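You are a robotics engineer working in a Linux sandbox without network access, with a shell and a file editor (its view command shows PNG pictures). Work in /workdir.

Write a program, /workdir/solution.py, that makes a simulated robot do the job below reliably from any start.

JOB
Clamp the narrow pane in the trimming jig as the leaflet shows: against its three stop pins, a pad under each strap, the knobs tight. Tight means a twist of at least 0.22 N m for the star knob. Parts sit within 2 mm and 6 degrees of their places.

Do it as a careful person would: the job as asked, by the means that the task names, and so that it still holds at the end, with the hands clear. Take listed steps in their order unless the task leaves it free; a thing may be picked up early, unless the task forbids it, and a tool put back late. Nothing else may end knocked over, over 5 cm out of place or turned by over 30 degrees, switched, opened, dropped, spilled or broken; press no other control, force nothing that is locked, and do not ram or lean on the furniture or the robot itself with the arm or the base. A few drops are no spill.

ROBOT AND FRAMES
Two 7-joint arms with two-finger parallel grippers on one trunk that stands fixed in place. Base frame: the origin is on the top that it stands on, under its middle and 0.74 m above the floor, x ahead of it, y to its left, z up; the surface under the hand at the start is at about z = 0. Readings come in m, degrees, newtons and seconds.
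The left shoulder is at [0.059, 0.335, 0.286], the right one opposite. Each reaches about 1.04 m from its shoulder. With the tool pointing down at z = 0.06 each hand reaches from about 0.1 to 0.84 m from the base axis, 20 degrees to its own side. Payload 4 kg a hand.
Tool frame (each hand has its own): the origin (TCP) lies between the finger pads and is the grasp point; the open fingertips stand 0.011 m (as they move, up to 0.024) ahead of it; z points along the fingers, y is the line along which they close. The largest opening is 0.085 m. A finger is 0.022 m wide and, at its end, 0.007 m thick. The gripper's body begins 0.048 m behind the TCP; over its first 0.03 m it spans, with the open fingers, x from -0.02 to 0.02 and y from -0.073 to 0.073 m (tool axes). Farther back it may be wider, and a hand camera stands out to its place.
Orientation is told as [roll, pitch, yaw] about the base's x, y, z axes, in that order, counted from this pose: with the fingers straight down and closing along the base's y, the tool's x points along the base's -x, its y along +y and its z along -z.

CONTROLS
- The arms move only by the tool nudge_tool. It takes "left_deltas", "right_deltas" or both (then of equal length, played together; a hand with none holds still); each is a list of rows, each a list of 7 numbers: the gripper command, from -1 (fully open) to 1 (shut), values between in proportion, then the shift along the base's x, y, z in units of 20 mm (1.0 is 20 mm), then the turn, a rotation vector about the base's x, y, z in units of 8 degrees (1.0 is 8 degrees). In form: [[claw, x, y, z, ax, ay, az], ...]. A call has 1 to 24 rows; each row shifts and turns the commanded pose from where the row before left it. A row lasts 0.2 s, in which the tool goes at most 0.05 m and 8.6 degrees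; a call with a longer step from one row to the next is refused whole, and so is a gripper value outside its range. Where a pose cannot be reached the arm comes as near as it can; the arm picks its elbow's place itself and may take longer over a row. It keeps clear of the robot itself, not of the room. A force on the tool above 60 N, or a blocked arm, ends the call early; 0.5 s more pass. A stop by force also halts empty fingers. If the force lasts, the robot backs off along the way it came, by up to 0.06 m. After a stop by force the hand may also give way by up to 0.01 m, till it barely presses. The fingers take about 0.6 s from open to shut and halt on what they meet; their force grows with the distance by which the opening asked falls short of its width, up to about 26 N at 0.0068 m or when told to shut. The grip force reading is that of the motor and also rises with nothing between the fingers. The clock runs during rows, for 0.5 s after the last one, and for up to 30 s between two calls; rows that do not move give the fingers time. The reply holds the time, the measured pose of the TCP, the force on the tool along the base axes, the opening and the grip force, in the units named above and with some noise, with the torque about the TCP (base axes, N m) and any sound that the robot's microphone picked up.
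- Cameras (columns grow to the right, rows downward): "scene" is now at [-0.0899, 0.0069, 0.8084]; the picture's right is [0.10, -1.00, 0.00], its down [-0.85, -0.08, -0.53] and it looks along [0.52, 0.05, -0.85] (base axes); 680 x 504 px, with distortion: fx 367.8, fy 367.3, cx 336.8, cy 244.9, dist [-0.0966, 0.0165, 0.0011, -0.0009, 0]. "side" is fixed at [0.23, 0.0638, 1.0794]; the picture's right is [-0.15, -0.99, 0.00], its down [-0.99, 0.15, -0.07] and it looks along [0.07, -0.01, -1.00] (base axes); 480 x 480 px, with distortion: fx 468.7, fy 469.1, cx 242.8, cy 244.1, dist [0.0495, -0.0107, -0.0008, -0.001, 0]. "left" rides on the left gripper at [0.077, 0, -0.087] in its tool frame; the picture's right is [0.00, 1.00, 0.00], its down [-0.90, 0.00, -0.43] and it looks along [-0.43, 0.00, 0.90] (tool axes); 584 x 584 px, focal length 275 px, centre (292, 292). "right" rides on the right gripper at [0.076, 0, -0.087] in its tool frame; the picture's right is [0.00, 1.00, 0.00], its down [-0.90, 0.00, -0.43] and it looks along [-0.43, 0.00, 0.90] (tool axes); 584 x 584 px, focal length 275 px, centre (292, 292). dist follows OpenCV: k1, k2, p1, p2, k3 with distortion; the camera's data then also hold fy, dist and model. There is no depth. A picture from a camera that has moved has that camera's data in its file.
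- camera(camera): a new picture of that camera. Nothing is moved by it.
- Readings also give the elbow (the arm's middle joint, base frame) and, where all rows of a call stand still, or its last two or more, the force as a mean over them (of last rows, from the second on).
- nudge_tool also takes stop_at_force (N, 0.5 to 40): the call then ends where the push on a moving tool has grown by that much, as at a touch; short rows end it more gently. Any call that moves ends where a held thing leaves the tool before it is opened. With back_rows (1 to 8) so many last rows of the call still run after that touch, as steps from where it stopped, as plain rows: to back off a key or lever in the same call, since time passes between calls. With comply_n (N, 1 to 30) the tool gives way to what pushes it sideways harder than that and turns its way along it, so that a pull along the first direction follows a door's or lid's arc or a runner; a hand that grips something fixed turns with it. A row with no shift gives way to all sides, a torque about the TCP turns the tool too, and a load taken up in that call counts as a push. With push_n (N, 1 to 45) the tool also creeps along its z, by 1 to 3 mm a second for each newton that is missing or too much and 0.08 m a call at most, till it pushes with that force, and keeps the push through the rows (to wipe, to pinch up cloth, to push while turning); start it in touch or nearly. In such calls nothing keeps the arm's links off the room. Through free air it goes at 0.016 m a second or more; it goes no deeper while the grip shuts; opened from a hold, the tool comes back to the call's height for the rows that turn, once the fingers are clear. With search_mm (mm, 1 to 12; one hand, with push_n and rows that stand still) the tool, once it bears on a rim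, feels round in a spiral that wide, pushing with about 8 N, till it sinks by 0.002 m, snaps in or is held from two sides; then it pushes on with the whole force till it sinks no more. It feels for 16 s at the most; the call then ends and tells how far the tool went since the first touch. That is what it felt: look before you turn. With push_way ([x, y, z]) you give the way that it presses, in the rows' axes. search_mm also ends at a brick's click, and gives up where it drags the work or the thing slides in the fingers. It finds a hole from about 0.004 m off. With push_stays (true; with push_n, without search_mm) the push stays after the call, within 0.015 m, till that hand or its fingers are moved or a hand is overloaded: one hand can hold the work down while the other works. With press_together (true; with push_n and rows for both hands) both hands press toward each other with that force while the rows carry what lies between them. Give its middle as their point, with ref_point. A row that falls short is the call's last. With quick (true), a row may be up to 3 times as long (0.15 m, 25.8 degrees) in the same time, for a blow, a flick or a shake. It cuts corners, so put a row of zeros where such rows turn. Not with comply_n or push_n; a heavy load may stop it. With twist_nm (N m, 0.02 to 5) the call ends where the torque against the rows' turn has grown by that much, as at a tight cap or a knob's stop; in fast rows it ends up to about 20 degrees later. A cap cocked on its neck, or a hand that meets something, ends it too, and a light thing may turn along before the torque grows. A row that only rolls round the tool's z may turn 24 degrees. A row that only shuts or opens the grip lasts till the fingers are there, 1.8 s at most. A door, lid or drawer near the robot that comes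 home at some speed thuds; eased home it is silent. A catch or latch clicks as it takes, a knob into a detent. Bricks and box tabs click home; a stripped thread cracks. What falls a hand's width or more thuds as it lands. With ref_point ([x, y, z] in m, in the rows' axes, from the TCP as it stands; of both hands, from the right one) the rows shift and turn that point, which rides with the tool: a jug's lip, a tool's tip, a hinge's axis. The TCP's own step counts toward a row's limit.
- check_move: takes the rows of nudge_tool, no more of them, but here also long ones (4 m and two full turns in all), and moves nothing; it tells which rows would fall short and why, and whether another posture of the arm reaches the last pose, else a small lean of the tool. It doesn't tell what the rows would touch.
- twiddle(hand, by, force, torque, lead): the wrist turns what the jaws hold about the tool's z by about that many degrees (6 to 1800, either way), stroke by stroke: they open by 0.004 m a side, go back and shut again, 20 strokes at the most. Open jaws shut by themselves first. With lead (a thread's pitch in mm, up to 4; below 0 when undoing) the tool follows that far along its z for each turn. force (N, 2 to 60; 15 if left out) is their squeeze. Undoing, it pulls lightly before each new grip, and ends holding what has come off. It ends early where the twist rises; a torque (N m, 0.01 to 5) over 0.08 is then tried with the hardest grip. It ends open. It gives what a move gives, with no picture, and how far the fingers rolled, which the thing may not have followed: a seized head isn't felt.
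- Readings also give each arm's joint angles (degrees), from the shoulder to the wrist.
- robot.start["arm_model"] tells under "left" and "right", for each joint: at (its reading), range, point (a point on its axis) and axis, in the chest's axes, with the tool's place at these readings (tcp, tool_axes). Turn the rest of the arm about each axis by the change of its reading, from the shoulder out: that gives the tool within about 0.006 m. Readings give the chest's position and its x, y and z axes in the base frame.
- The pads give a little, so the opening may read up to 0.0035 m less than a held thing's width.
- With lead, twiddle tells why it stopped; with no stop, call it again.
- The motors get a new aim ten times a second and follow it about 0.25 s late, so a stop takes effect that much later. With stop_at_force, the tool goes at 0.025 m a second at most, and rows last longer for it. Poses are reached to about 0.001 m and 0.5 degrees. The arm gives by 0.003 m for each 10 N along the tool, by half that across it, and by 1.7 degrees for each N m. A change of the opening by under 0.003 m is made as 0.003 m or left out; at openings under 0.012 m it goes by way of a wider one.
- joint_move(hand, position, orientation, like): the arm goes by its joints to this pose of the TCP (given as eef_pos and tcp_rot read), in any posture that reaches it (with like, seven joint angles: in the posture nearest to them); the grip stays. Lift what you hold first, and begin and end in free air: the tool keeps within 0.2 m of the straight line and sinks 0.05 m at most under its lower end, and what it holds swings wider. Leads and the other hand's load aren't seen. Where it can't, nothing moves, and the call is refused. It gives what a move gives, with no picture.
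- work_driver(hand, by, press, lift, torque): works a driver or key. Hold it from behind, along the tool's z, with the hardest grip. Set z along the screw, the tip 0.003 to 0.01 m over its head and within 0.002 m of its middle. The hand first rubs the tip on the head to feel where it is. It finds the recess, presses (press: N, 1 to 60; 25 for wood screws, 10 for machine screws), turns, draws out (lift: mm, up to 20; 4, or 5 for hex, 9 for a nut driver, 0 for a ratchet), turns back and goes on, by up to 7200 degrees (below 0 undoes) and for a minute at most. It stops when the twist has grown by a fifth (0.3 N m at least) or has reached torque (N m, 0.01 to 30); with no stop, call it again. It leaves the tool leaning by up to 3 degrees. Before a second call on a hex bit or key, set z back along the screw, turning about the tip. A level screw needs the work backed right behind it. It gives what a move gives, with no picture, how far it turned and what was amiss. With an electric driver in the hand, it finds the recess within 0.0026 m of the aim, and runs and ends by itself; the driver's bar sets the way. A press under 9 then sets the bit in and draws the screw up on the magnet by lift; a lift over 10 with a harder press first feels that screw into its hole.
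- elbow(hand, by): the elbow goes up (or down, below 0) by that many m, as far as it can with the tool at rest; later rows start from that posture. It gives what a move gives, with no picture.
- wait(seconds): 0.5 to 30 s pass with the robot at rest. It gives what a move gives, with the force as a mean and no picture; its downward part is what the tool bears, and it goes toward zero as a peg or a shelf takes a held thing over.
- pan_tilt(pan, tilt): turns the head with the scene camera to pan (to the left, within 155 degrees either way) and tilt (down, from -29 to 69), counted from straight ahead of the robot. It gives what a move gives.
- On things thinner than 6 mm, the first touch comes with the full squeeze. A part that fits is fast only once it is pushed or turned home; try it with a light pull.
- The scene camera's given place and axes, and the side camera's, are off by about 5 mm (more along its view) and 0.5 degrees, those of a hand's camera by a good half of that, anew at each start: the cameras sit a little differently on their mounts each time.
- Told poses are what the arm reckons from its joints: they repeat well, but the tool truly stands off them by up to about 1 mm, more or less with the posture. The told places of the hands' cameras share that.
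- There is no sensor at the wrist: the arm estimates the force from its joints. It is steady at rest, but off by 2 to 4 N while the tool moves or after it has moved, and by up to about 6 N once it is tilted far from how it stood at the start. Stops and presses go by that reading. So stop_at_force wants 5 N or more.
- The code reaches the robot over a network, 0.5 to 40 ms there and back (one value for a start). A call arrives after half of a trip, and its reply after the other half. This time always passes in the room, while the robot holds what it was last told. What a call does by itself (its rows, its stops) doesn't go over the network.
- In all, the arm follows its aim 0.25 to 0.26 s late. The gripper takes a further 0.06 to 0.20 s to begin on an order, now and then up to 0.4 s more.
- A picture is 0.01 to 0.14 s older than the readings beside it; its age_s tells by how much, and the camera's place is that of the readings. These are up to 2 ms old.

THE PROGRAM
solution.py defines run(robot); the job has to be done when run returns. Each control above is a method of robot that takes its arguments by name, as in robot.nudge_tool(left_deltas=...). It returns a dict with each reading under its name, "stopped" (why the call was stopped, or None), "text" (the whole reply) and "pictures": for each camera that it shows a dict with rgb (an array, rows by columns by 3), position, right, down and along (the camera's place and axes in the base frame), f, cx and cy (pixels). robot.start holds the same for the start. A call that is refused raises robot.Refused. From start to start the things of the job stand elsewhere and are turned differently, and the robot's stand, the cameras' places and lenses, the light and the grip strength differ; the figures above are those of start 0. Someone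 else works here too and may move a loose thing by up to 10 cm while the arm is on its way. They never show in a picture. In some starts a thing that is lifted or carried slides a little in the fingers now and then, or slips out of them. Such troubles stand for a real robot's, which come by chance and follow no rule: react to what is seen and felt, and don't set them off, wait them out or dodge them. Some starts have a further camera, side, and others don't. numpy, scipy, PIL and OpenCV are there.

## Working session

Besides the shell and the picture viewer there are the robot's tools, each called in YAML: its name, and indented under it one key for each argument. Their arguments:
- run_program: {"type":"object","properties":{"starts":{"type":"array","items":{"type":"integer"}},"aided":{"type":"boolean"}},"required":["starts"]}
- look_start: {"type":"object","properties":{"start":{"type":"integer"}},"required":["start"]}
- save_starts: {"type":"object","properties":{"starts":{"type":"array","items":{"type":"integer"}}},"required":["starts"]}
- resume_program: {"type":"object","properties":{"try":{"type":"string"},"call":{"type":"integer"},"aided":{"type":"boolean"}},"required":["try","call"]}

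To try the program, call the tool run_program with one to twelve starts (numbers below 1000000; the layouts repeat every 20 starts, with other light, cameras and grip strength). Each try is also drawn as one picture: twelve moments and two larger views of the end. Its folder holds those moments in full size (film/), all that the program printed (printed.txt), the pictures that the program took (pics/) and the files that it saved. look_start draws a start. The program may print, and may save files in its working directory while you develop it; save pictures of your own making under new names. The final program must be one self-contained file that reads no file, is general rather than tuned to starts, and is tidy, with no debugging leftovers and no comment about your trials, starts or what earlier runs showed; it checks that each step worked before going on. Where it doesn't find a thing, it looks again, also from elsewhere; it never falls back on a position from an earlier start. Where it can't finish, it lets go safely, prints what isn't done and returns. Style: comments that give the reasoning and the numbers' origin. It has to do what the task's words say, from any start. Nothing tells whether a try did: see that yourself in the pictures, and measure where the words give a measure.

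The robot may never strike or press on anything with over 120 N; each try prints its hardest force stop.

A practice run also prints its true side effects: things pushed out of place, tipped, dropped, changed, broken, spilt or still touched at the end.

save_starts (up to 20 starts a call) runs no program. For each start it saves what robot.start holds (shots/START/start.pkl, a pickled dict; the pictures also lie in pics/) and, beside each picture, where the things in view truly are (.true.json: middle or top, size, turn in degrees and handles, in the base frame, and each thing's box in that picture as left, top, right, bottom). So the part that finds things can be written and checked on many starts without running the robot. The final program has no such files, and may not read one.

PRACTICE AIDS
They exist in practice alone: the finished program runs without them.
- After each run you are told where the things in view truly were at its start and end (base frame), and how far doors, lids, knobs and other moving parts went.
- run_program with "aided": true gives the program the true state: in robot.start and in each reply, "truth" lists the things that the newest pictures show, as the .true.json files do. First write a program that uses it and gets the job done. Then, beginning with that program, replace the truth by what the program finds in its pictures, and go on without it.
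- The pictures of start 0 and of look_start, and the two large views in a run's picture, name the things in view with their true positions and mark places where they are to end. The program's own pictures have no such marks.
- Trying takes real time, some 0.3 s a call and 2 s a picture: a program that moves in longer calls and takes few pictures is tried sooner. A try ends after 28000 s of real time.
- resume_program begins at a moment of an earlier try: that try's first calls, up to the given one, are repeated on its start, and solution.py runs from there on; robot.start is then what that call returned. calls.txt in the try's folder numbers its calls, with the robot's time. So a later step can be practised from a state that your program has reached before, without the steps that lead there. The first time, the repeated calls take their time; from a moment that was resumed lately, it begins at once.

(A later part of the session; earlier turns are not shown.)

View /workdir/start0/pics/000_scene.png

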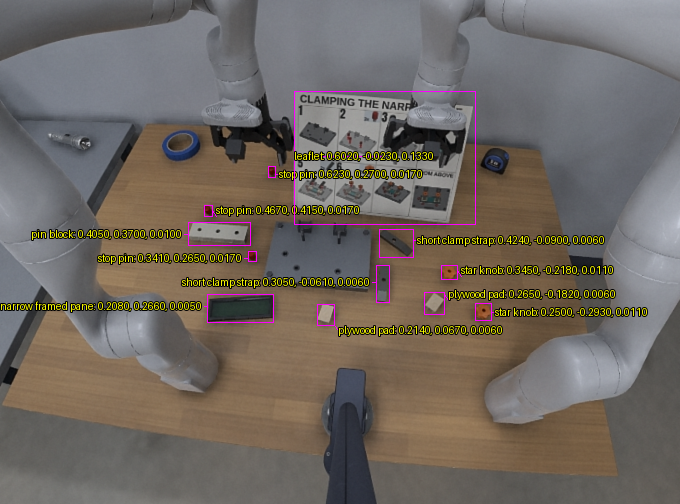

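```bash
cd /workdir; cat all.txt | head -150; ls runs runs/006_start3; cat runs/006_start3/printed.txt | head -150
```

```text
== 0 ['scene', 'right', 'left', 'side'] [0.4072, 0.2134, 0.2948] [0.4491, -0.099, 0.2796] [5.6, 58.3] [-0.0, 0.0, 0.2859]
    ('leaflet', (0.602, -0.023, 0.133)) [0.42, 0.193, 0.265] -91.0 0 [0.0, 0.265] {}
    ('narrow framed pane', (0.208, 0.266, 0.005)) [0.15, 0.054, 0.01] -80.0 0 [0.0, 0.011] {}
    ('pin block', (0.405, 0.37, 0.01)) [0.15, 0.044, 0.02] -90.0 0 [0.0, 0.02] {}
    ('plywood pad', (0.214, 0.067, 0.006)) [0.04, 0.028, 0.012] 170.0 0 [0.0, 0.012] {}
    ('plywood pad', (0.265, -0.182, 0.006)) [0.04, 0.028, 0.012] 146.0 0 [0.0, 0.012] {}
    ('short clamp strap', (0.305, -0.061, 0.006)) [0.022, 0.093, 0.012] -93.0 0 [0.0, 0.012] {}
    ('short clamp strap', (0.424, -0.09, 0.006)) [0.022, 0.093, 0.012] -36.0 0 [0.0, 0.012] {}
    ('star knob', (0.25, -0.293, 0.011)) [0.034, 0.034, 0.022] 73.0 0 [0.0, 0.022] {}
    ('star knob', (0.345, -0.218, 0.011)) [0.034, 0.034, 0.022] -38.0 0 [0.0, 0.022] {}
    ('stop pin', (0.341, 0.265, 0.017)) [0.018, 0.018, 0.034] 166.0 0 [0.0, 0.034] {}
    ('stop pin', (0.467, 0.415, 0.017)) [0.018, 0.018, 0.034] 75.0 0 [0.0, 0.034] {}
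    ('stop pin', (0.623, 0.27, 0.017)) [0.018, 0.018, 0.034] -155.0 0 [0.0, 0.034] {}
== 1 ['scene', 'right', 'left', 'side'] [0.425, 0.1753, 0.2779] [0.4927, -0.2302, 0.2886] [-16.3, 68.8] [0.0, 0.0, 0.2859]
    ('leaflet', (0.568, -0.04, 0.133)) [0.42, 0.193, 0.265] -95.0 0 [0.0, 0.265] {}
    ('narrow framed pane', (0.099, 0.165, 0.005)) [0.15, 0.054, 0.01] 33.0 0 [0.0, 0.011] {}
    ('pin block', (0.355, 0.32, 0.01)) [0.15, 0.044, 0.02] -90.0 0 [0.0, 0.02] {}
    ('plywood pad', (0.132, -0.185, 0.006)) [0.04, 0.028, 0.012] 59.0 0 [0.0, 0.012] {}
    ('plywood pad', (0.141, 0.051, 0.006)) [0.04, 0.028, 0.012] 128.0 0 [0.0, 0.012] {}
    ('short clamp strap', (0.269, -0.159, 0.006)) [0.022, 0.093, 0.012] 54.0 0 [0.0, 0.012] {}
    ('short clamp strap', (0.388, -0.186, 0.006)) [0.022, 0.093, 0.012] -61.0 0 [0.0, 0.012] {}
    ('star knob', (0.17, -0.313, 0.011)) [0.034, 0.034, 0.022] -134.0 0 [0.0, 0.022] {}
    ('star knob', (0.306, -0.369, 0.011)) [0.034, 0.034, 0.022] -79.0 0 [0.0, 0.022] {}
    ('stop pin', (0.286, 0.277, 0.017)) [0.018, 0.018, 0.034] -149.0 0 [0.0, 0.034] {}
    ('stop pin', (0.423, 0.266, 0.017)) [0.018, 0.018, 0.034] -134.0 0 [0.0, 0.034] {}
    ('stop pin', (0.466, 0.204, 0.017)) [0.018, 0.018, 0.034] -169.0 0 [0.0, 0.034] {}
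    ('tape measure', (0.675, -0.43, 0.033)) [0.072, 0.032, 0.067] -115.0 1 [0.0, 0.067] {}
== 2 ['scene', 'right', 'left', 'side'] [0.4348, 0.1493, 0.3271] [0.4617, -0.2869, 0.3439] [5.3, 67.6] [-0.0001, -0.0001, 0.2859]
    ('leaflet', (0.609, -0.068, 0.133)) [0.42, 0.193, 0.265] -97.0 0 [0.0, 0.265] {}
    ('narrow framed pane', (0.186, 0.257, 0.005)) [0.15, 0.054, 0.01] 64.0 0 [0.0, 0.011] {}
    ('pin block', (0.405, 0.27, 0.01)) [0.15, 0.044, 0.02] -90.0 0 [0.0, 0.02] {}
    ('plywood pad', (0.179, -0.129, 0.006)) [0.04, 0.028, 0.012] -104.0 0 [0.0, 0.012] {}
    ('plywood pad', (0.21, -0.229, 0.006)) [0.04, 0.028, 0.012] -9.0 0 [0.0, 0.012] {}
    ('short clamp strap', (0.26, -0.299, 0.006)) [0.022, 0.093, 0.012] -65.0 0 [0.0, 0.012] {}
    ('short clamp strap', (0.37, -0.218, 0.006)) [0.022, 0.093, 0.012] 96.0 0 [0.0, 0.012] {}
    ('star knob', (0.3, -0.457, 0.011)) [0.034, 0.034, 0.022] 108.0 0 [0.0, 0.022] {}
    ('star knob', (0.443, -0.353, 0.011)) [0.034, 0.034, 0.022] -54.0 0 [0.0, 0.022] {}
    ('stop pin', (0.328, 0.415, 0.017)) [0.018, 0.018, 0.034] -137.0 0 [0.0, 0.034] {}
    ('stop pin', (0.425, 0.184, 0.017)) [0.018, 0.018, 0.034] -83.0 0 [0.0, 0.034] {}
    ('stop pin', (0.512, 0.236, 0.017)) [0.018, 0.018, 0.034] 70.0 0 [0.0, 0.034] {}
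== 3 ['scene', 'right', 'left', 'side'] [0.3566, 0.1192, 0.3729] [0.4944, -0.2261, 0.312] [6.9, 62.0] [0.0001, -0.0, 0.2857]
    ('leaflet', (0.678, -0.124, 0.133)) [0.42, 0.193, 0.265] -81.0 0 [0.0, 0.265] {}
    ('narrow framed pane', (0.267, 0.246, 0.005)) [0.15, 0.054, 0.01] -88.0 0 [0.0, 0.011] {}
    ('pin block', (0.405, 0.27, 0.01)) [0.15, 0.044, 0.02] -90.0 0 [0.0, 0.02] {}
    ('plywood pad', (0.203, -0.042, 0.006)) [0.04, 0.028, 0.012] 37.0 0 [0.0, 0.012] {}
    ('plywood pad', (0.209, -0.186, 0.006)) [0.04, 0.028, 0.012] -93.0 0 [0.0, 0.012] {}
    ('short clamp strap', (0.321, -0.273, 0.006)) [0.022, 0.093, 0.012] -40.0 0 [0.0, 0.012] {}
    ('short clamp strap', (0.436, -0.19, 0.006)) [0.022, 0.093, 0.012] 101.0 0 [0.0, 0.012] {}
    ('star knob', (0.179, -0.321, 0.011)) [0.034, 0.034, 0.022] 1.0 0 [0.0, 0.022] {}
    ('star knob', (0.452, -0.336, 0.011)) [0.034, 0.034, 0.022] -145.0 0 [0.0, 0.022] {}
    ('stop pin', (0.333, 0.309, 0.017)) [0.018, 0.018, 0.034] 121.0 0 [0.0, 0.034] {}
    ('stop pin', (0.508, 0.125, 0.017)) [0.018, 0.018, 0.034] -28.0 0 [0.0, 0.034] {}
    ('stop pin', (0.581, 0.191, 0.017)) [0.018, 0.018, 0.034] 97.0 0 [0.0, 0.034] {}
    ('tape measure', (0.725, -0.48, 0.033)) [0.072, 0.032, 0.067] -115.0 1 [0.0, 0.067] {}
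== 4 ['scene', 'right', 'left', 'side'] [0.4264, 0.1724, 0.3181] [0.4334, -0.1538, 0.3259] [6.6, 60.8] [0.0001, -0.0, 0.2859]
    ('leaflet', (0.678, 0.079, 0.133)) [0.42, 0.193, 0.265] -85.0 0 [0.0, 0.265] {}
    ('narrow framed pane', (0.276, 0.31, 0.005)) [0.15, 0.054, 0.01] -84.0 0 [0.0, 0.011] {}
    ('pin block', (0.405, 0.27, 0.01)) [0.15, 0.044, 0.02] -90.0 0 [0.0, 0.02] {}
    ('plywood pad', (0.217, -0.059, 0.006)) [0.04, 0.028, 0.012] -28.0 0 [0.0, 0.012] {}
    ('plywood pad', (0.31, -0.285, 0.006)) [0.04, 0.028, 0.012] 109.0 0 [0.0, 0.012] {}
    ('short clamp strap', (0.339, -0.195, 0.006)) [0.022, 0.093, 0.012] -67.0 0 [0.0, 0.012] {}
    ('short clamp strap', (0.473, -0.201, 0.006)) [0.022, 0.093, 0.012] -83.0 0 [0.0, 0.012] {}
    ('star knob', (0.216, -0.216, 0.011)) [0.034, 0.034, 0.022] 149.0 0 [0.0, 0.022] {}
    ('star knob', (0.381, -0.28, 0.011)) [0.034, 0.034, 0.022] 31.0 0 [0.0, 0.022] {}
    ('stop pin', (0.42, 0.162, 0.009)) [0.018, 0.018, 0.034] -175.0 90 [-0.002, 0.019] {}
    ('stop pin', (0.48, 0.219, 0.017)) [0.018, 0.018, 0.034] 86.0 0 [0.0, 0.034] {}
    ('stop pin', (0.489, 0.353, 0.017)) [0.018, 0.018, 0.034] 87.0 0 [0.0, 0.034] {}
== 5 ['scene', 'right', 'left', 'side'] [0.4592, -0.0245, 0.3608] [0.33, -0.4905, 0.3741] [-27.1, 61.9] [0.0002, 0.0, 0.2858]
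    ('leaflet', (0.659, -0.066, 0.133)) [0.42, 0.193, 0.265] -79.0 0 [0.0, 0.265] {}
    ('narrow framed pane', (0.259, 0.076, 0.005)) [0.15, 0.054, 0.01] 70.0 0 [0.0, 0.011] {}
    ('pin block', (0.405, 0.12, 0.01)) [0.15, 0.044, 0.02] -90.0 0 [0.0, 0.02] {}
    ('plywood pad', (0.218, -0.347, 0.006)) [0.04, 0.028, 0.012] 155.0 0 [0.0, 0.012] {}
    ('plywood pad', (0.364, -0.476, 0.006)) [0.04, 0.028, 0.012] -162.0 0 [0.0, 0.012] {}
    ('short clamp strap', (0.443, -0.42, 0.006)) [0.022, 0.093, 0.012] -80.0 0 [0.0, 0.012] {}
    ('short clamp strap', (0.509, -0.349, 0.006)) [0.022, 0.093, 0.012] 80.0 0 [0.0, 0.012] {}
    ('star knob', (0.199, -0.577, 0.011)) [0.034, 0.034, 0.022] -34.0 0 [0.0, 0.022] {}
    ('star knob', (0.421, -0.552, 0.011)) [0.034, 0.034, 0.022] 4.0 0 [0.0, 0.022] {}
    ('stop pin', (0.479, -0.041, 0.017)) [0.018, 0.018, 0.034] -53.0 0 [0.0, 0.034] {}
    ('stop pin', (0.492, 0.18, 0.017)) [0.018, 0.018, 0.034] -166.0 0 [0.0, 0.034] {}
    ('stop pin', (0.493, 0.125, 0.017)) [0.018, 0.018, 0.034] -27.0 0 [0.0, 0.034] {}
== 6 ['scene', 'right', 'left', 'side'] [0.5144, 0.3768, 0.337] [0.3644, -0.0925, 0.352] [10.0, 62.6] [0.0001, 0.0, 0.2859]
    ('leaflet', (0.628, 0.008, 0.133)) [0.42, 0.193, 0.265] -100.0 0 [0.0, 0.265] {}
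    ('masking tape', (0.715, 0.58, 0.013)) [0.112, 0.112, 0.025] -90.0 0 [0.0, 0.025] {}
    ('narrow framed pane', (0.273, 0.361, 0.005)) [0.15, 0.054, 0.01] 117.0 0 [0.0, 0.011] {}
    ('pin block', (0.405, 0.37, 0.01)) [0.15, 0.044, 0.02] -90.0 0 [0.0, 0.02] {}
    ('plywood pad', (0.195, -0.03, 0.006)) [0.04, 0.028, 0.012] 28.0 0 [0.0, 0.012] {}
    ('plywood pad', (0.287, -0.072, 0.006)) [0.04, 0.028, 0.012] -84.0 0 [0.0, 0.012] {}
    ('short clamp strap', (0.335, -0.185, 0.006)) [0.022, 0.093, 0.012] -69.0 0 [0.0, 0.012] {}
    ('short clamp strap', (0.415, -0.067, 0.006)) [0.022, 0.093, 0.012] -56.0 0 [0.0, 0.012] {}
    ('star knob', (0.112, -0.238, 0.011)) [0.034, 0.034, 0.022] 45.0 0 [0.0, 0.022] {}
    ('star knob', (0.256, -0.268, 0.011)) [0.034, 0.034, 0.022] 79.0 0 [0.0, 0.022] {}
    ('stop pin', (0.493, 0.337, 0.017)) [0.018, 0.018, 0.034] -22.0 0 [0.0, 0.034] {}
    ('stop pin', (0.548, 0.271, 0.017)) [0.018, 0.018, 0.034] 0.0 0 [0.0, 0.034] {}
    ('stop pin', (0.574, 0.444, 0.017)) [0.018, 0.018, 0.034] 127.0 0 [0.0, 0.034] {}
== 7 ['scene', 'right', 'left', 'side'] [0.4445, 0.1179, 0.3312] [0.4868, -0.243, 0.3094] [-3.5, 63.9] [-0.0, 0.0001, 0.2859]
    ('leaflet', (0.636, 0.017, 0.133)) [0.42, 0.193, 0.265] -92.0 0 [0.0, 0.265] {}
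    ('narrow framed pane', (0.174, 0.254, 0.005)) [0.15, 0.054, 0.01] -69.0 0 [0.0, 0.011] {}
    ('pin block', (0.491, 0.164, 0.01)) [0.15, 0.044, 0.02] -92.0 0 [0.0, 0.02] {}
    ('plywood pad', (0.144, -0.029, 0.006)) [0.04, 0.028, 0.012] 171.0 0 [0.0, 0.012] {}
    ('plywood pad', (0.288, -0.234, 0.006)) [0.04, 0.028, 0.012] -7.0 0 [0.0, 0.012] {}
    ('short clamp strap', (0.397, -0.205, 0.006)) [0.022, 0.093, 0.012] -45.0 0 [0.0, 0.012] {}
    ('short clamp strap', (0.418, -0.323, 0.006)) [0.022, 0.093, 0.012] 61.0 0 [0.0, 0.012] {}
    ('star knob', (0.186, -0.392, 0.011)) [0.034, 0.034, 0.022] -139.0 0 [0.0, 0.022] {}
    ('star knob', (0.459, -0.44, 0.011)) [0.034, 0.034, 0.022] 1.0 0 [0.0, 0.022] {}
    ('stop pin', (0.344, 0.385, 0.017)) [0.018, 0.018, 0.034] 165.0 0 [0.0, 0.034] {}
    ('stop pin', (0.361, 0.298, 0.017)) [0.018, 0.018, 0.034] -101.0 0 [0.0, 0.034] {}
    ('stop pin', (0.489, 0.114, 0.023)) [0.018, 0.018, 0.034] -92.0 0 [0.006, 0.04] {}
    ('tape measure', (0.725, -0.48, 0.033)) [0.072, 0.032, 0.067] -115.0 1 [0.0, 0.067] {}
== 8 ['scene', 'right', 'left', 'side'] [0.4541, -0.0722, 0.3701] [0.4094, -0.4747, 0.3185] [-30.8, 68.8] [0.0, 0.0001, 0.2859]
    ('leaflet', (0.6, -0.221, 0.133)) [0.42, 0.193, 0.265] -93.0 0 [0.0, 0.265] {}
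    ('narrow framed pane', (0.152, 0.072, 0.005)) [0.15, 0.054, 0.01] -47.0 0 [0.0, 0.011] {}
    ('pin block', (0.355, 0.07, 0.01)) [0.15, 0.044, 0.02] -90.0 0 [0.0, 0.02] {}
    ('plywood pad', (0.138, -0.29, 0.006)) [0.04, 0.028, 0.012] -177.0 0 [0.0, 0.012] {}
    ('plywood pad', (0.16, -0.422, 0.006)) [0.04, 0.028, 0.012] -23.0 0 [0.0, 0.012] {}
    ('short clamp strap', (0.373, -0.403, 0.006)) [0.022, 0.093, 0.012] 1.0 0 [0.0, 0.012] {}
    ('short clamp strap', (0.47, -0.527, 0.006)) [0.022, 0.093, 0.012] 179.0 0 [0.0, 0.012] {}
    ('star knob', (0.261, -0.633, 0.011)) [0.034, 0.034, 0.022] 106.0 0 [0.0, 0.022] {}
    ('star knob', (0.358, -0.558, 0.011)) [0.034, 0.034, 0.022] 171.0 0 [0.0, 0.022] {}
    ('stop pin', (0.259, 0.118, 0.017)) [0.018, 0.018, 0.034] -124.0 0 [0.0, 0.034] {}
    ('stop pin', (0.268, 0.037, 0.017)) [0.018, 0.018, 0.034] -120.0 0 [0.0, 0.034] {}
    ('stop pin', (0.442, 0.073, 0.017)) [0.018, 0.018, 0.034] 52.0 0 [0.0, 0.034] {}
    ('tape measure', (0.675, -0.68, 0.033)) [0.072, 0.032, 0.067] -115.0 1 [0.0, 0.067] {}
== 9 ['scene', 'right', 'left', 'side'] [0.44, 0.1357, 0.3243] [0.3918, -0.2409, 0.3671] [-7.3, 57.3] [0.0001, 0.0001, 0.2858]
    ('leaflet', (0.625, -0.042, 0.133)) [0.42, 0.193, 0.265] -78.0 0 [0.0, 0.265] {}
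    ('narrow framed pane', (0.214, 0.299, 0.005)) [0.15, 0.054, 0.01] -57.0 0 [0.0, 0.011] {}
    ('pin block', (0.405, 0.27, 0.01)) [0.15, 0.044, 0.02] -90.0 0 [0.0, 0.02] {}
    ('plywood pad', (0.308, -0.193, 0.006)) [0.04, 0.028, 0.012] -4.0 0 [0.0, 0.012] {}
    ('plywood pad', (0.361, -0.33, 0.006)) [0.04, 0.028, 0.012] -121.0 0 [0.0, 0.012] {}
    ('short clamp strap', (0.417, -0.178, 0.006)) [0.022, 0.093, 0.012] 74.0 0 [0.0, 0.012] {}
    ('short clamp strap', (0.443, -0.299, 0.006)) [0.022, 0.093, 0.012] 21.0 0 [0.0, 0.012] {}
    ('star knob', (0.196, -0.303, 0.011)) [0.034, 0.034, 0.022] 128.0 0 [0.0, 0.022] {}
    ('star knob', (0.37, -0.257, 0.011)) [0.034, 0.034, 0.022] -122.0 0 [0.0, 0.022] {}
    ('stop pin', (0.263, 0.167, 0.017)) [0.018, 0.018, 0.034] -70.0 0 [0.0, 0.034] {}
    ('stop pin', (0.506, 0.389, 0.017)) [0.018, 0.018, 0.034] 116.0 0 [0.0, 0.034] {}
    ('stop pin', (0.509, 0.286, 0.017)) [0.018, 0.018, 0.034] -132.0 0 [0.0, 0.034] {}
== 10 ['scene', 'right', 'left', 'side'] [0.4334, 0.1531, 0.3345] [0.4188, -0.1898, 0.3571] [2.1, 62.3] [0.0001, 0.0001, 0.2857]
    ('leaflet', (0.674, -0.02, 0.133)) [0.42, 0.193, 0.265] -100.0 0 [0.0, 0.265] {}
    ('narrow framed pane', (0.227, 0.278, 0.005)) [0.15, 0.054, 0.01] -83.0 0 [0.0, 0.011] {}
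    ('pin block', (0.405, 0.27, 0.01)) [0.15, 0.044, 0.02] -90.0 0 [0.0, 0.02] {}
    ('plywood pad', (0.11, -0.224, 0.006)) [0.04, 0.028, 0.012] -109.0 0 [0.0, 0.012] {}
    ('plywood pad', (0.167, -0.045, 0.006)) [0.04, 0.028, 0.012] -42.0 0 [0.0, 0.012] {}
    ('short clamp strap', (0.341, -0.193, 0.006)) [0.022, 0.093, 0.012] -102.0 0 [0.0, 0.012] {}
    ('short clamp strap', (0.456, -0.208, 0.006)) [0.022, 0.093, 0.012] -104.0 0 [0.0, 0.012] {}
    ('star knob', (0.316, -0.381, 0.011)) [0.034, 0.034, 0.022] 149.0 0 [0.0, 0.022] {}
    ('star knob', (0.446, -0.329, 0.011)) [0.034, 0.034, 0.022] -179.0 0 [0.0, 0.022] {}
    ('stop pin', (0.353, 0.4, 0.017)) [0.018, 0.018, 0.034] -28.0 0 [0.0, 0.034] {}
    ('stop pin', (0.474, 0.254, 0.017)) [0.018, 0.018, 0.034] 76.0 0 [0.0, 0.034] {}
    ('stop pin', (0.518, 0.05, 0.017)) [0.018, 0.018, 0.034] -16.0 0 [0.0, 0.034] {}
== 11 ['scene', 'right', 'left', 'side'] [0.3677, 0.0799, 0.3393] [0.482, -0.2519, 0.3278] [1.0, 61.6] [-0.0001, 0.0, 0.2858]
    ('leaflet', (0.639, 0.089, 0.133)) [0.42, 0.193, 0.265] -92.0 0 [0.0, 0.265] {}
runs:
002_start0
003_start0
004_start0
005_start3
006_start3

runs/006_start3:
calls.txt
film
film.png
log.pkl
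pics
printed.txt
solution.py
      hop [ 426. -371.  339.] [-62.  18. -74.  92.  18.  83. 140.] off [ 2.  2.  2. -1.  1. -0.  0.] [-0.2 -0.7  0.1] 4.5
      hop [ 358. -517.  337.] [-94.  17. -81.  95.  17.  82. 136.] off [ 4.  2.  4. -2.  2.  0. -0.] [-0.  -0.4 -0.2] 6.6
      hop [ 290. -662.  336.] [-88.  16. -44.  87.  11.  82. 133.] off [ 1.  1.  2. -1.  0. -0.  1.] [-0.6 -0.4  0.5] 8.9
      hop [340. 255. 364.] [-32.  -4. -44.  99.  -3.  84. 139.] off [ 3.  2.  2. -1.  1. -0. -1.] [ 0.5 -0.   0.3] 11.6
      hop [323. 391. 354.] [-77. -11. -53. 103.  -9.  84. 137.] off [ 6.  3.  4. -1.  3. -0. -3.] [-0.2  0.4 -0.1] 14.1
      hop [307. 526. 345.] [-140.  -16.  -82.   99.  -16.   83.  135.] off [-6.  2. -6. -2.  2. -0. -0.] [0.2 0.  0.1] 18.1
      hop [290. 662. 336.] [-88.  16. -44.  87.  11.  82. 133.] off [ 2.  1.  2. -2.  0.  0.  0.] [ 0.4  0.5 -0.2] 21.5
      [pic 0 call 11]
      hop [ 303. -529.  301.] [-114.   17.  -94.  106.   18.   76.  136.] off [ 6.  2.  6. -2.  3.  0. -0.] [-0.   0.1 -0.2] 27.7
      hop [ 316. -397.  266.] [-103.  -18.  -71.  118.  -18.   69.  139.] off [ 0.  6. -4. -2.  6. -2. -6.] [ 0.1 -0.3 -0.3] 30.0
      hop [ 329. -264.  230.] [-89. -18. -86. 121. -21.  62. 141.] off [-6.  2. -5. -2.  3. -0. -0.] [-0.2  0.3 -0.6] 31.4
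      hop [ 342. -131.  195.] [-13.  23. -64. 114.  25.  58. 143.] off [ 1.  2.  1. -1.  2.  1. -1.] [ 0.2 -0.  -0.4] 35.8
      hop [356.   1. 160.] [ 29.  30. -29. 100.  17.  55. 146.] off [-1.  1. -1. -1.  1.  0. -1.] [-0.1  0.4 -0.5] 38.2
      hop [356.   1. 160.] [ 28.  31. -30.  99.  18.  55. 135.] off [ 2. -1.  2.  0. -2. -0.  2.] [-0.   0.1 -0.1] 39.4
      [pic 1 call 19]
      cal view [356.5  -2.1  21.2] 0.89
      hop [356.   1. 160.] [ 29.  31. -28.  99.  17.  55.  45.] off [ 0. -0.  0.  0.  0. -0. -0.] [ 0.2  0.2 -0.1] 46.2
      [pic 2 call 22]
      cal view [353.   -3.   21.4] 0.89
      hop [356.   1. 160.] [ 30.  30. -27.  99.  17.  55. -45.] off [ 1. -0.  3.  0. -2. -1.  2.] [-0.   0.3 -0.3] 52.5
      [pic 3 call 25]
      cal view [352.1   0.8  21.1] 0.92
      hop [356.   1. 160.] [  31.   30.  -25.   99.   15.   54. -135.] off [ 2. -0.  2.  0. -1. -0.  1.] [ 0.2  0.4 -0.5] 58.8
      [pic 4 call 28]
      cal view [355.9   1.5  21.2] 0.9
   cal right [ 0.7  -1.59  0.42  0.1   0.32  0.12 -1.55 -2.24  0.02] 0.15 [354.32  -0.7   20.  ]
      hop [ 343. -131.  195.] [  -1.   18.  -46.  114.   16.   54. -134.] off [-0.  1.  0. -1.  1.  0.  0.] [ 0.3 -0.3  0.3] 62.3
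      hop [ 329. -264.  230.] [ -63.   18.  -94.  121.   21.   62. -135.] off [ 4. -2.  9. -1. -2. -2.  6.] [ 0.2  0.1 -0.2] 65.5
      hop [ 316. -397.  265.] [-104.  -18.  -71.  118.  -18.   69. -135.] off [-5.  2. -3. -2.  1.  0.  1.] [-0.2 -0.2 -0.5] 68.4
      hop [ 303. -529.  300.] [ -98.    4.  -63.  106.    4.   72. -136.] off [ 5.  2.  5. -2.  2.  0. -1.] [ 0.2 -0.6  0.4] 70.2
      hop [ 290. -662.  336.] [ -88.   16.  -44.   87.   11.   82. -137.] off [-0.  2. -1. -1.  2.  0. -0.] [-0.3 -0.2 -0.6] 71.7
      hop [303. 530. 299.] [-113.   17.  -93.  106.   18.   76.  136.] off [ 6.  2.  5. -2.  3.  0. -1.] [ 0.5 -0.  -0.1] 74.6
      hop [316. 397. 263.] [-104.  -18.  -72.  118.  -18.   69.  138.] off [-1.  6. -5. -2.  6. -2. -6.] [ 0.3 -0.3 -0.1] 76.9
      hop [329. 264. 227.] [-62.  11. -86. 121.  13.  59. 141.] off [ 6.  3.  6. -2.  3.  0. -1.] [ 0.1  0.4 -0. ] 79.7
      hop [342. 132. 191.] [-12.  24. -64. 115.  25.  57. 143.] off [ 1.  2.  1. -1.  2.  0. -1.] [ 0.1 -0.3 -0.3] 82.4
      hop [354.  -1. 155.] [ 29.  30. -28. 100.  17.  54. 145.] off [-1.  1. -1. -1.  1.  0. -1.] [ 0.4 -0.7  0.3] 84.8
      hop [354.  -1. 155.] [ 28.  31. -30.  99.  18.  54. 135.] off [ 1. -0.  1.  0. -0. -0.  0.] [0.4 0.1 0. ] 86.0
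      [pic 5 call 41]
      cal view [354.6  -0.1  20.7] 0.88
      hop [354.  -1. 155.] [ 29.  31. -29. 100.  18.  54.  45.] off [ 1. -0.  1. -0. -1.  0.  1.] [ 0.2 -0.2  0.1] 92.8
      [pic 6 call 44]
      cal view [353.4  -1.3  21. ] 0.9
      hop [354.  -1. 155.] [ 29.  31. -28. 100.  17.  54. -45.] off [ 1. -0.  2.  0. -2. -1.  1.] [ 0.5  0.  -0.4] 99.1
      [pic 7 call 47]
      cal view [355.   -2.6  20.8] 0.93
      hop [354.  -1. 155.] [  30.   30.  -26.  100.   16.   53. -135.] off [ 1. -0.  1.  0. -0. -0.  0.] [ 0.1 -0.2  0. ] 105.5
      [pic 8 call 50]
      cal view [356.1  -1.2  20.9] 0.89
   cal left [-1.31  0.04  0.99 -0.03  0.02  0.06 -1.4  -0.08 -0.06] 0.15 [354.74  -1.28  20.  ]
    pin block upright [408. 271.  19.] 0.94 0.9
    pane upright [265. 245.   7.] 0.94 0.54
    stop pin upright [334. 310.  24.] 0.78 0.92
    stop pin upright [510. 125.  24.] 0.61 0.91
    stop pin upright [584. 191.  24.] 0.61 0.92
    star knob upright [ 181. -324.   18.] 1.0 0.82
    star knob upright [ 457. -341.   18.] 0.96 0.73
    pad upright [ 211. -189.   11.] 1.0 0.78
    pad upright [204. -44.  11.] 1.0 0.79
    strap upright [ 324. -276.   10.] 0.85 0.89
    strap upright [ 440. -193.   10.] 0.74 0.79
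      hop [342. 132. 191.] [  -1.   18.  -46.  115.   16.   54. -135.] off [-1.  2. -1. -1.  2. -0. -1.] [0.6 0.  0.2] 110.9
      hop [329. 264. 227.] [ -62.   18.  -94.  121.   21.   62. -135.] off [ 5. -2.  9. -2. -2. -2.  5.] [ 0.2  0.1 -0. ] 114.0
      hop [316. 397. 263.] [-104.  -18.  -72.  118.  -18.   69. -136.] off [-4.  1. -3. -1.  1. -0.  1.] [-0.2 -0.1 -0.3] 117.0
      hop [303. 530. 300.] [ -98.    4.  -63.  106.    4.   72. -136.] off [ 6.  2.  5. -1.  2. -0. -1.] [ 0.3  0.3 -0.3] 118.8
      hop [290. 662. 336.] [ -88.   16.  -44.   87.   11.   82. -137.] off [-1.  2. -3. -1.  2.  0. -1.] [ 0.   0.4 -0.7] 120.3
      hop [ 297. -500.  300.] [-131.  -17.  -77.  109.  -17.   75. -136.] off [-6.  0. -3. -1. -0.  0.  3.] [-0.6  0.2 -0.8] 123.3
      hop [ 305. -338.  264.] [ -95.  -28.  -64.  120.  -26.   74. -135.] off [-3.  1. -1. -1.  1.  0.  1.] [-0.2  0.1 -0.3] 125.7
      hop [ 312. -176.  228.] [ -80.  -30.  -84.  118.  -32.   69. -134.] off [-4. -1.  1. -1. -0.  2.  3.] [ 0.2  0.2 -0.3] 127.2
      hop [319. -14. 193.] [   8.   34.  -65.  103.   34.   65. -133.] off [ 2. -0.  5. -1. -1. -1.  3.] [-0.   0.3 -0.1] 132.0
      hop [327. 148. 157.] [  37.   47.  -48.   77.   35.   71. -132.] off [-0.  2. -1. -1.  2.  0. -1.] [-0.3  0.4 -0.6] 133.9
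      hop [334. 310. 121.] [  63.   67.  -16.   29.   15.   86. -131.] off [ 0.  0.  1.  0. -1. -0.  0.] [-0.2  0.1 -0.7] 136.7
      [pic 9 call 63]
   seen stop pin upright [332.7 308.8  24. ] -0.0 0.92
      [pic 10 call 65]
   two views [0.08 0.06 0.25] 0.92
   down None
      settle [0.05 0.23 0.27] [-0.22 -0.01  0.  ]
   gripped 18.1 38.0 [-1.2 -0.2  1.6]
      [pic 11 call 69]
      load [-0.88  0.62  1.1 ] [ 0.    0.99 -0.01] 0.82 18.1
      [pic 12 call 71]
      load [ 0.62  0.18 -0.34] [ 0.04 -0.29 -0.01] 0.9 18.1
      hop [344. 196.  98.] [  52.   51.  -19.   69.   16.   63. -130.] off [ 1. -0.  3.  0. -2. -1.  2.] [-0.3 -0.4 -0.2] 147.3
      hop [355.  83. 100.] [  40.   41.  -23.   91.   18.   51. -129.] off [ 1. -0.  3.  0. -2. -1.  2.] [-0.3 -0.2  0.3] 148.9
      [pic 13 call 75]
      load [ 0.31 -0.29 -0.21] [ 0.12 -1.07  0.01] 0.89 18.1
      [pic 14 call 77]
      load [-0.53  0.04  0.73] [ 0.1   0.74 -0.  ] 0.87 18.1
      jig [-0.15  0.87  0.09] 0.03 0.87
      settle [-0.02  1.08 -3.09] [0.4  0.64 0.02]
      settle [-0.53  0.08  0.3 ] [ 0.41 -0.16  0.02]
      settle [ 0.67 -0.25 -0.6 ] [-0.18 -0.15  0.02]
      settle [-0.57 -0.08  0.9 ] [-0.09 -0.1  -0.08]
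      settle [ 0.73  0.02 -0.5 ] [-0.09 -0.1  -0.08]
      settle [-0.27 -0.18 -0.3 ] [-0.09 -0.1   0.02]
    in [-0.53  0.18  9.1 ] F [ 0.8  0.2 -0.2] [0.11 0.01 0.07] 18.1 None []
    home [-0.53  0.38 -1.  ] F [0.  0.6 0.9] [-0.01  0.03 -0.04] 18.1 None []
      [pic 15 call 89]
      jig [-0.15  0.92  0.25] 0.04 0.9
   seated stop pin [-0.4   0.24 -1.17] 0.1 0.97
      hop [342. -66. 163.] [  17.   24.  -35.  110.   17.   51. -128.] off [ 2. -0.  3. -0. -1. -1.  2.] [-0.3  0.2 -0.1] 165.6
      hop [ 329. -215.  206.] [  -8.    7.  -35.  121.    4.   53. -130.] off [ 3.  1.  4. -1.  0. -0.  1.] [ 0.4 -0.1 -0.2] 167.4
      hop [ 316. -364.  249.] [ -64.   -4.  -53.  120.   -4.   63. -132.] off [ 4.  2.  4. -1.  2. -0. -1.] [ 0.  -0.1  0.2] 170.5
      hop [ 303. -513.  293.] [-109.    4.  -76.  108.    4.   71. -135.] off [ 8.  4.  7. -2.  3.  0. -2.] [ 0.4  0.1 -0.1] 172.9
      hop [ 290. -662.  336.] [ -88.   16.  -44.   87.   11.   82. -137.] off [ 3.  1.  4. -1. -1. -0.  2.] [-0.4 -0.3 -0.2] 174.9
      hop [364. 544. 282.] [ -76.   15.  -52.  100.   12.   71. -133.] off [ 2.  1.  2. -1.  1.  0.  0.] [-0.1 -0.9 -0.1] 176.3
      hop [437. 427. 228.] [ -45.   19.  -41.  103.   14.   63. -128.] off [ 3.  0.  4. -1. -1. -1.  2.] [ 0.2 -0.7 -0.4] 178.4
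      hop [511. 309. 175.] [ -17.   29.  -29.   97.   16.   58. -123.] off [ 0.  1.  1. -1.  0.  0.  0.] [-0.1 -0.7 -0.3] 180.3
      hop [584. 191. 121.] [   3.   43.  -22.   81.   17.   59. -118.] off [ 1.  0.  2. -1. -1.  0.  1.] [ 0.5 -0.5 -0.3] 181.8
      [pic 16 call 100]
   seen stop pin upright [581.2 189.8  24. ] -0.0 0.96
      [pic 17 call 102]
   two views [0.05 0.11 0.26] 0.08
      [pic 18 call 105]
    star knob upright [ 181. -324.   18.] 1.0 0.82
    star knob upright [ 457. -341.   18.] 0.96 0.73
    pad upright [ 211. -189.   11.] 1.0 0.78
    pad upright [204. -44.  11.] 1.0 0.79
    strap upright [ 324. -276.   10.] 0.85 0.89
    strap upright [ 440. -193.   10.] 0.74 0.79
    pin block upright [404. 269.  19.] 0.84 0.77
    pane upright [266. 245.   7.] 1.0 0.74
    stop pin upright [354.  84.  29.] 0.89 0.92
    stop pin on its side [607. 158.   9.] 0.89 0.82
    stop pin upright [508. 123.  24.] 0.71 0.95
      hop [508. 123. 121.] [ 10.  38. -24.  92.  18.  54.  20.] off [ 0.  1.  0. -1.  0.  0.  0.] [ 0.5 -0.4 -0.1] 195.3
      [pic 19 call 108]
   seen stop pin upright [507.5 124.1  24. ] -0.0 0.95
      [pic 20 call 110]
   two views [ 0.11 -0.3   0.73] 0.95
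   down None
      settle [ 0.13 -0.25 -0.26] [-0.22 -0.01  0.  ]
   gripped 17.6 37.4 [-0.8 -0.9  0.6]
      [pic 21 call 114]
      load [-0.77  0.51  1.22] [-0.03  0.73  0.01] 0.78 17.6
      [pic 22 call 116]
      load [-0.1  -0.1   0.13] [ 0.09 -0.26  0.  ] 0.84 17.6
      hop [413.  86.  99.] [ 17.  34. -26. 106.  21.  45.  19.] off [-0.  1.  0. -0.  0. -0.  0.] [-0.5 -0.3  0.3] 205.1
      hop [319.  48. 101.] [ 27.  30. -29. 115.  23.  41.  19.] off [ 0.  1.  1. -1.  0. -0.  0.] [-0.   0.5 -0.3] 206.2
      [pic 23 call 120]
      load [ 0.22 -0.1   0.65] [ 0.14 -0.17  0.  ] 0.85 17.6
      [pic 24 call 122]
      load [-0.52  0.29 -0.01] [ 0.01  1.59 -0.01] 0.84 17.6
      jig [0.08 0.37 0.26] 0.27 0.83
      settle [ 0.52  0.29 -3.79] [ 1.29  0.02 -0.03]
      settle [-0.05 -0.27 -0.31] [ 0.29  0.11 -0.12]
    in [-0.13  0.07  9.81] F [-1.7  1.  -0.6] [ 0.07 -0.25  0.15] 17.6 None []
    home [ 0.25  0.55 -0.89] F [-1.7  1.3  1.1] [ 0.21 -0.29  0.12] 17.6 None []
      [pic 25 call 129]
      jig [0.23 0.33 0.09] 0.27 0.87
```

```bash
cd /workdir; sed -n 150,420p runs/006_start3/printed.txt | grep -v "hop \[" | cut -c1-260
```

```text
      jig [0.23 0.33 0.09] 0.27 0.87
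   seated stop pin [ 0.53  0.05 -0.71] -30.0 0.97
      [pic 26 call 141]
   seen pane upright [266.4 245.4   7. ] 2.4 0.87
      [pic 27 call 143]
   two views [ 0.11 -0.23 -0.6 ] 0.78
   down None
      settle [-0.1   0.53 -0.31] [ 0.1   0.   -0.15]
      settle [-0.   -0.29 -0.11] [ 0.   -0.   -0.15]
   gripped 54.0 38.2 [ 0.5 -0.5 -1.4]
      [pic 28 call 148]
      load [-0.13 -0.03  0.15] [-0.06  0.19  0.01] 0.68 54.0
      [pic 29 call 150]
      load [-0.17 -0.06 -0.32] [-0.04 -0.06  0.  ] 0.74 54.0
      [pic 30 call 154]
      load [-0.16  0.01  0.12] [-0.02 -0.1  -0.06] 0.76 54.0
      [pic 31 call 156]
      load [ 0.08  0.02 -0.16] [-0.02  0.06 -0.03] 0.75 54.0
      jig [-0.24  0.37  0.32] 0.03 0.8
      settle [-0.36  0.52 -3.49] [ 0.12 -0.06 -0.39]
      settle [0.05 0.53 0.02] [-0.38 -0.06  0.11]
      settle [ 0.15 -0.78 -0.29] [ 0.12 -0.06  0.11]
      settle [-0.25  0.22  0.21] [ 0.12 -0.06  0.11]
      settle [-0.25  0.12  0.11] [ 0.12 -0.06  0.11]
    down [-0.45 -0.12  0.59] F [-1.3  0.5  0.3] [ 0.    0.04 -0.02] 54.0 None []
    against [-2.95  2.78  0.29] F [ 0.6  0.1 -1.7] [ 0.08  0.16 -0.02] 54.0 None []
    rest [-2.95  2.98 -0.51] F [ 0.4  1.6 -1.8] [-0.02  0.1  -0.04] 54.0 None []
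      [pic 32 call 167]
      jig [-0.17  0.46  0.21] 0.05 0.87
   seated pane [-0.45  0.67 -0.59] -0.1 0.81
      [pic 33 call 179]
   seen pad upright [202.1 -43.4  11. ] 127.4 0.89
      [pic 34 call 181]
   two views [0.08 0.1  0.19] 0.87
   down None
      settle [ 0.23 -0.08  0.34] [-0.08 -0.06  0.15]
   gripped 27.900000000000002 37.6 [-0.9 -0.1  1.3]
      [pic 35 call 185]
      load [-0.43  0.35  0.68] [ 0.   -0.34 -0.13] 0.79 27.900000000000002
      [pic 36 call 187]
      load [ 0.3  -0.1   0.62] [ 0.07 -2.   -0.09] 0.65 27.900000000000002
      [pic 37 call 191]
      load [ 0.38 -0.44 -0.61] [ 0.03  0.37 -0.17] 0.82 27.900000000000002
      [pic 38 call 193]
      load [-0.45 -0.41 -0.08] [0.04 1.55 0.01] 0.89 27.900000000000002
      jig [ 0.27 -0.18  0.08] 0.25 0.85
      settle [ 0.76 -0.55 -3.72] [-1.38 -0.13 -0.09]
      settle [-0.24  0.01 -0.32] [-0.48 -0.14  0.01]
    down [ 0.34 -0.81  0.92] F [-1.5 -1.   0.2] [ 0.14 -0.27  0.01] 27.900000000000002 stopped in row 4 (left hand): the force on the tool changed by as much as was asked; the commanded pose now lies on the row's line, as far along as the tool got ["stopped in
      [pic 39 call 199]
      jig [ 0.07 -0.19 -0.02] 0.24 0.88
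   seated pad [0.23 0.39 1.11] 179.9 0.96
      [pic 40 call 203]
   seen pad upright [ 208.8 -187.1   11. ] -2.2 0.9
      [pic 41 call 205]
   two views [ 0.19  0.22 -0.25] 0.88
   down None
      settle [ 0.49 -0.36  0.1 ] [-0.19  0.21 -0.04]
      settle [-0.71  0.44  0.3 ] [-0.19  0.21 -0.14]
      settle [ 0.39  0.14 -0.6 ] [-0.19  0.21 -0.14]
   gripped 27.900000000000002 37.6 [-1.8  0.2 -0.3]
      [pic 42 call 211]
      load [-0.24  0.32  0.51] [-0.04 -0.45  0.04] 0.81 27.900000000000002
      [pic 43 call 213]
      load [-0.38 -0.06  0.19] [-0.03  0.43 -0.23] 0.66 27.900000000000002
      [pic 44 call 217]
      load [ 0.52  0.4  -0.65] [-0.16 -0.61 -0.21] 0.77 27.900000000000002
      [pic 45 call 219]
      load [0.24 0.19 0.12] [-0.05  0.23 -0.  ] 0.75 27.900000000000002
      jig [-0.18  0.25  0.07] 0.19 0.91
      settle [-0.35  0.53 -3.92] [ 0.4  -0.18 -0.06]
      settle [ 0.95  0.47 -0.22] [-0.1  -0.18 -0.06]
      settle [-0.25  0.17 -0.12] [-0.1  -0.18 -0.06]
      settle [-0.02 -0.33  0.08] [-0.1   0.32 -0.07]
      settle [-0.12 -0.23  0.08] [-0.1   0.32 -0.07]
    down [ 0.42 -0.17  0.52] F [-0.7  0.3  1. ] [-0.13 -0.25  0.  ] 27.900000000000002 stopped in row 4 (left hand): the force on the tool changed by as much as was asked; the commanded pose now lies on the row's line, as far along as the tool got ["stopped in
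      [pic 46 call 228]
      jig [-0.25  0.33  0.12] 0.23 0.92
   seated pad [0.5  0.11 0.52] 0.1 0.92
      [pic 47 call 232]
   seen strap upside down [ 320.9 -274.    10. ] 50.1 0.87
      [pic 48 call 234]
   two views [-0.79 -0.88  2.21] 0.12
      [pic 49 call 237]
    stop pin upright [354.  84.  29.] 0.89 0.92
    stop pin on its side [607. 158.   9.] 0.78 0.67
    stop pin upright [319.  49.  29.] 0.89 0.95
    pin block upright [404. 269.  19.] 0.72 0.85
    pane upright [354.  -0.  27.] 0.95 0.87
    pad upright [355.  44.  39.] 0.95 0.89
    pad upright [355. -46.  39.] 1.0 0.9
    star knob upright [ 452. -336.   18.] 0.94 0.88
    strap upside down [ 321. -274.   10.] 0.96 0.87
    strap upright [ 435. -192.   10.] 0.85 0.87
    star knob upright [ 177. -322.   18.] 0.71 0.82
      [pic 50 call 241]
   seen strap upright [ 423.3 -198.8   10. ] 11.1 0.63
      [pic 51 call 243]
   two views [ 0.04 -0.    0.3 ] 0.61
   down None
      settle [ 0.32 -0.28  0.75] [-0.08 -0.12  0.07]
   gripped 22.1 37.7 [-0.5 -1.   1.2]
      [pic 52 call 247]
      load [-0.08 -0.55 -0.16] [-0.04 -4.74 -0.28] 0.53 22.1
      [pic 53 call 249]
      load [ 0.3   0.16 -0.43] [0.   0.2  0.17] 0.5 22.1
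      [pic 54 call 253]
      load [-0.11 -0.13 -0.11] [-0.01  0.11  0.24] 0.49 22.1
      [pic 55 call 255]
      load [-0.26 -0.23 -0.53] [ 0.02 -0.07  0.04] 0.5 22.1
      jig [ 0.45 -0.33  0.1 ] 0.24 0.88
      settle [ 0.13  0.04 -4.26] [-0.21  0.    0.36]
      settle [ 0.22 -0.75  0.13] [ 0.29  0.   -0.17]
      settle [ 0.02  0.25 -0.47] [ 0.29  0.   -0.07]
    on [ 0.28 -0.15 22.17] F [-0.8 -0.7 -2. ] [ 0.03 -0.2   0.06] 22.1 None ['hardest press of base, trunk or arm so far: 40 N', 'stops so far: 1']
    home [ 0.71 -0.7   5.37] F [-1.5 -1.  -1.4] [ 0.11 -0.17  0.01] 22.1 stopped in row 6 (left hand): the force on the tool changed by as much as was asked; the commanded pose now lies on the row's line, as far along as the tool got ['hardest press of base, t
    search [ 0.48 -1.14  2.19] F [-2.2  1.3  1.4] [-0.08 -0.28 -0.05] 22.1 stopped in row 3 (left hand): it sank and bears again, or is held from two sides; the commanded pose is now the measured one ['the left tool went since the first touch: [-0.0004, -0.000
      [pic 56 call 264]
      jig [ 0.18 -0.27 -0.02] 0.25 0.89
   seated strap [-0.05 -0.69  2.3 ] 0.0 0.48
      [pic 57 call 268]
   seen strap upright [ 320.7 -273.6   10. ] 50.0 0.81
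      [pic 58 call 270]
   two views [ 0.17 -0.19 -0.26] 0.75
   down None
      settle [ 0.17 -0.32 -0.22] [-0.   0.   0.1]
   gripped 22.1 37.2 [-0.1 -1.5  0.4]
      [pic 59 call 274]
      load [-0.04 -0.23 -0.35] [ 0.03  0.16 -0.11] 0.85 22.1
      [pic 60 call 276]
      load [-0.04  0.38 -0.12] [-0.02 -0.1   0.09] 0.87 22.1
      [pic 61 call 280]
      load [-1.04 -0.74  0.43] [-0.04  0.07  0.04] 0.83 22.1
      [pic 62 call 282]
      load [ 0.55  0.13 -0.28] [-0.    0.05 -0.05] 0.84 22.1
      jig [-0.35 -0.09 -0.09] 0.25 0.87
      settle [ 0.33 -0.41 -4.24] [-0.03 -0.08  0.01]
      settle [ 0.13 -0.31 -0.24] [-0.03 -0.08  0.01]
      settle [-0.37 -0.11 -0.14] [-0.03 -0.08  0.01]
      settle [-0.37 -0.11 -0.14] [-0.03 -0.08  0.01]
      settle [0.73 0.99 0.46] [-0.03 -0.08  0.01]
      settle [ 0.03 -0.11 -0.24] [-0.03 -0.08  0.01]
    on [ 0.47  0.21 22.24] F [ 0.  -0.2 -0.8] [-0.02  0.    0.06] 22.1 None ['hardest press of base, trunk or arm so far: 40 N', 'stops so far: 1']
    home [0.32 0.16 0.95] F [-0.7 -1.4  5.3] [ 0.35 -0.03  0.03] 22.1 None ['hardest press of base, trunk or arm so far: 40 N', 'stops so far: 1']
      [pic 63 call 293]
      jig [-0.3  -0.06 -0.15] 0.23 0.85
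   seated strap [-0.52  0.29  1.15] -0.3 0.77
      [pic 64 call 303]
   seen star knob upright [ 451.1 -336.6   18. ] 35.5 0.85
      [pic 65 call 305]
   two views [0.23 0.13 0.24] 0.84
   down None
      settle [-0.02  0.06  0.04] [0.08 0.06 0.25]
   gripped 34.4 37.4 [ 0.2 -0.5  0.3]
      [pic 66 call 309]
      load [ 0.2   0.14 -0.62] [-0.12 -0.33  0.13] 0.9 34.4
      [pic 67 call 311]
      load [-0.53  0.19  0.43] [-0.11 -0.69  0.13] 0.93 34.4
      [pic 68 call 316]
      load [ 0.44 -0.21 -0.57] [-0.06 -0.77  0.15] 0.89 34.4
      [pic 69 call 318]
      load [ 0.17 -0.48  0.01] [-0.08  0.57  0.  ] 0.9 34.4
      jig [-0.4   0.34  0.28] 0.08 0.81
      settle [-0.   -0.31 -4.04] [-0.68  0.16  0.04]
      settle [0.45 0.02 0.57] [-0.08  0.07  0.04]
      settle [-0.7  -0.14 -0.53] [-0.18  0.17  0.04]
      settle [ 0.2  -0.04  0.07] [-0.18  0.17  0.04]
    on [-0.45 -0.02 -4.77] F [-0.5  0.6 -0.1] [-0.13  0.07  0.  ] 34.4 None ['hardest press of base, trunk or arm so far: 40 N', 'stops so far: 1']
    twiddle [ 0.94  1.04 -6.06] F [ 0.2  0.1 -0.8] [ 0.01 -0.03  0.02] 50.8 None ['hardest press of base, trunk or arm so far: 40 N', 'stops so far: 1', 'fingers rolled: 720.0', 'strokes: 5']
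[  63.5   40.6   26.1   93.9  -23.2   49.6 -117.5]
      [pic 70 call 324]
    twiddle [ 1.2   0.38 -7.06] F [-0.6  0.8  0. ] [-0.12  0.03  0.08] 50.8 None ['hardest press of base, trunk or arm so far: 40 N', 'stops so far: 1', 'fingers rolled: 720.0', 'strokes: 5']
[  65.2   41.1   28.9   94.1  -25.4   50.2 -116.2]
      [pic 71 call 326]
    twiddle [ 1.11  1.08 -8.26] F [-0.3  0.6 -1.4] [-0.16  0.03 -0.06] 50.8 None ['hardest press of base, trunk or arm so far: 40 N', 'stops so far: 1', 'fingers rolled: 720.0', 'strokes: 5']
[  65.4   41.2   29.    94.3  -25.6   49.8 -116.1]
      [pic 72 call 328]
    twiddle [ 1.33  1.27 -8.46] F [-0.6  0.4 -0.2] [-0.02 -0.02 -0.03] 50.8 the twist at the wrist rose to the torque asked for ['hardest press of base, trunk or arm so far: 40 N', 'stops so far: 1', 'fingers rolled: 263.0', 'strokes: 4', 'stopped: the twist a
[ 53.4  39.3   9.5  93.3  -8.9  47.  -49.5]
      [pic 73 call 330]
    twiddle [ 1.15  1.3  -8.36] F [ 0.1 -0.5 -0.6] [ 0.09  0.2  -0.02] 50.8 the twist at the wrist rose to the torque asked for ['hardest press of base, trunk or arm so far: 40 N', 'stops so far: 1', 'fingers rolled: 1.0', 'strokes: 2', 'stopped: the twist at 
[ 53.8  39.3  10.   93.2  -9.2  47.1 -51.4]
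      [pic 74 call 332]
    twiddle [ 0.91  1.31 -8.36] F [ 0.7  0.7 -0.6] [-0.13  0.21 -0.02] 51.2 the twist at the wrist rose to the torque asked for ['hardest press of base, trunk or arm so far: 40 N', 'stops so far: 1', 'fingers rolled: 1.0', 'strokes: 2', 'stopped: the twist at 
[ 53.9  39.4  10.1  93.2  -9.3  47.2 -52.2]
      [pic 75 call 334]
      [pic 76 call 338]
      jig [-0.32  0.42  0.3 ] 0.02 0.83
   seated star knob [ 3.08 -0.16  7.36] -17.6 0.6
real 486 cpu 29
Traceback (most recent call last):
  File "solution.py", line 1442, in run
    try: _run(rec)
         ~~~~^^^^^
  File "solution.py", line 1420, in run
    Job(robot).run()
    ~~~~~~~~~~~~~~^^
  File "solution.py", line 1404, in run
    hand = self.pick(KNOB)
  File "solution.py", line 1282, in pick
    hand, grasp, width, joints = self.plan_pick(thing)
                                 ~~~~~~~~~~~~~~^^^^^^^
  File "solution.py", line 1274, in plan_pick
    raise Trouble(f"no hand can get at the {thing.kind.name}")
<run_path>.Trouble: no hand can get at the star knob
```

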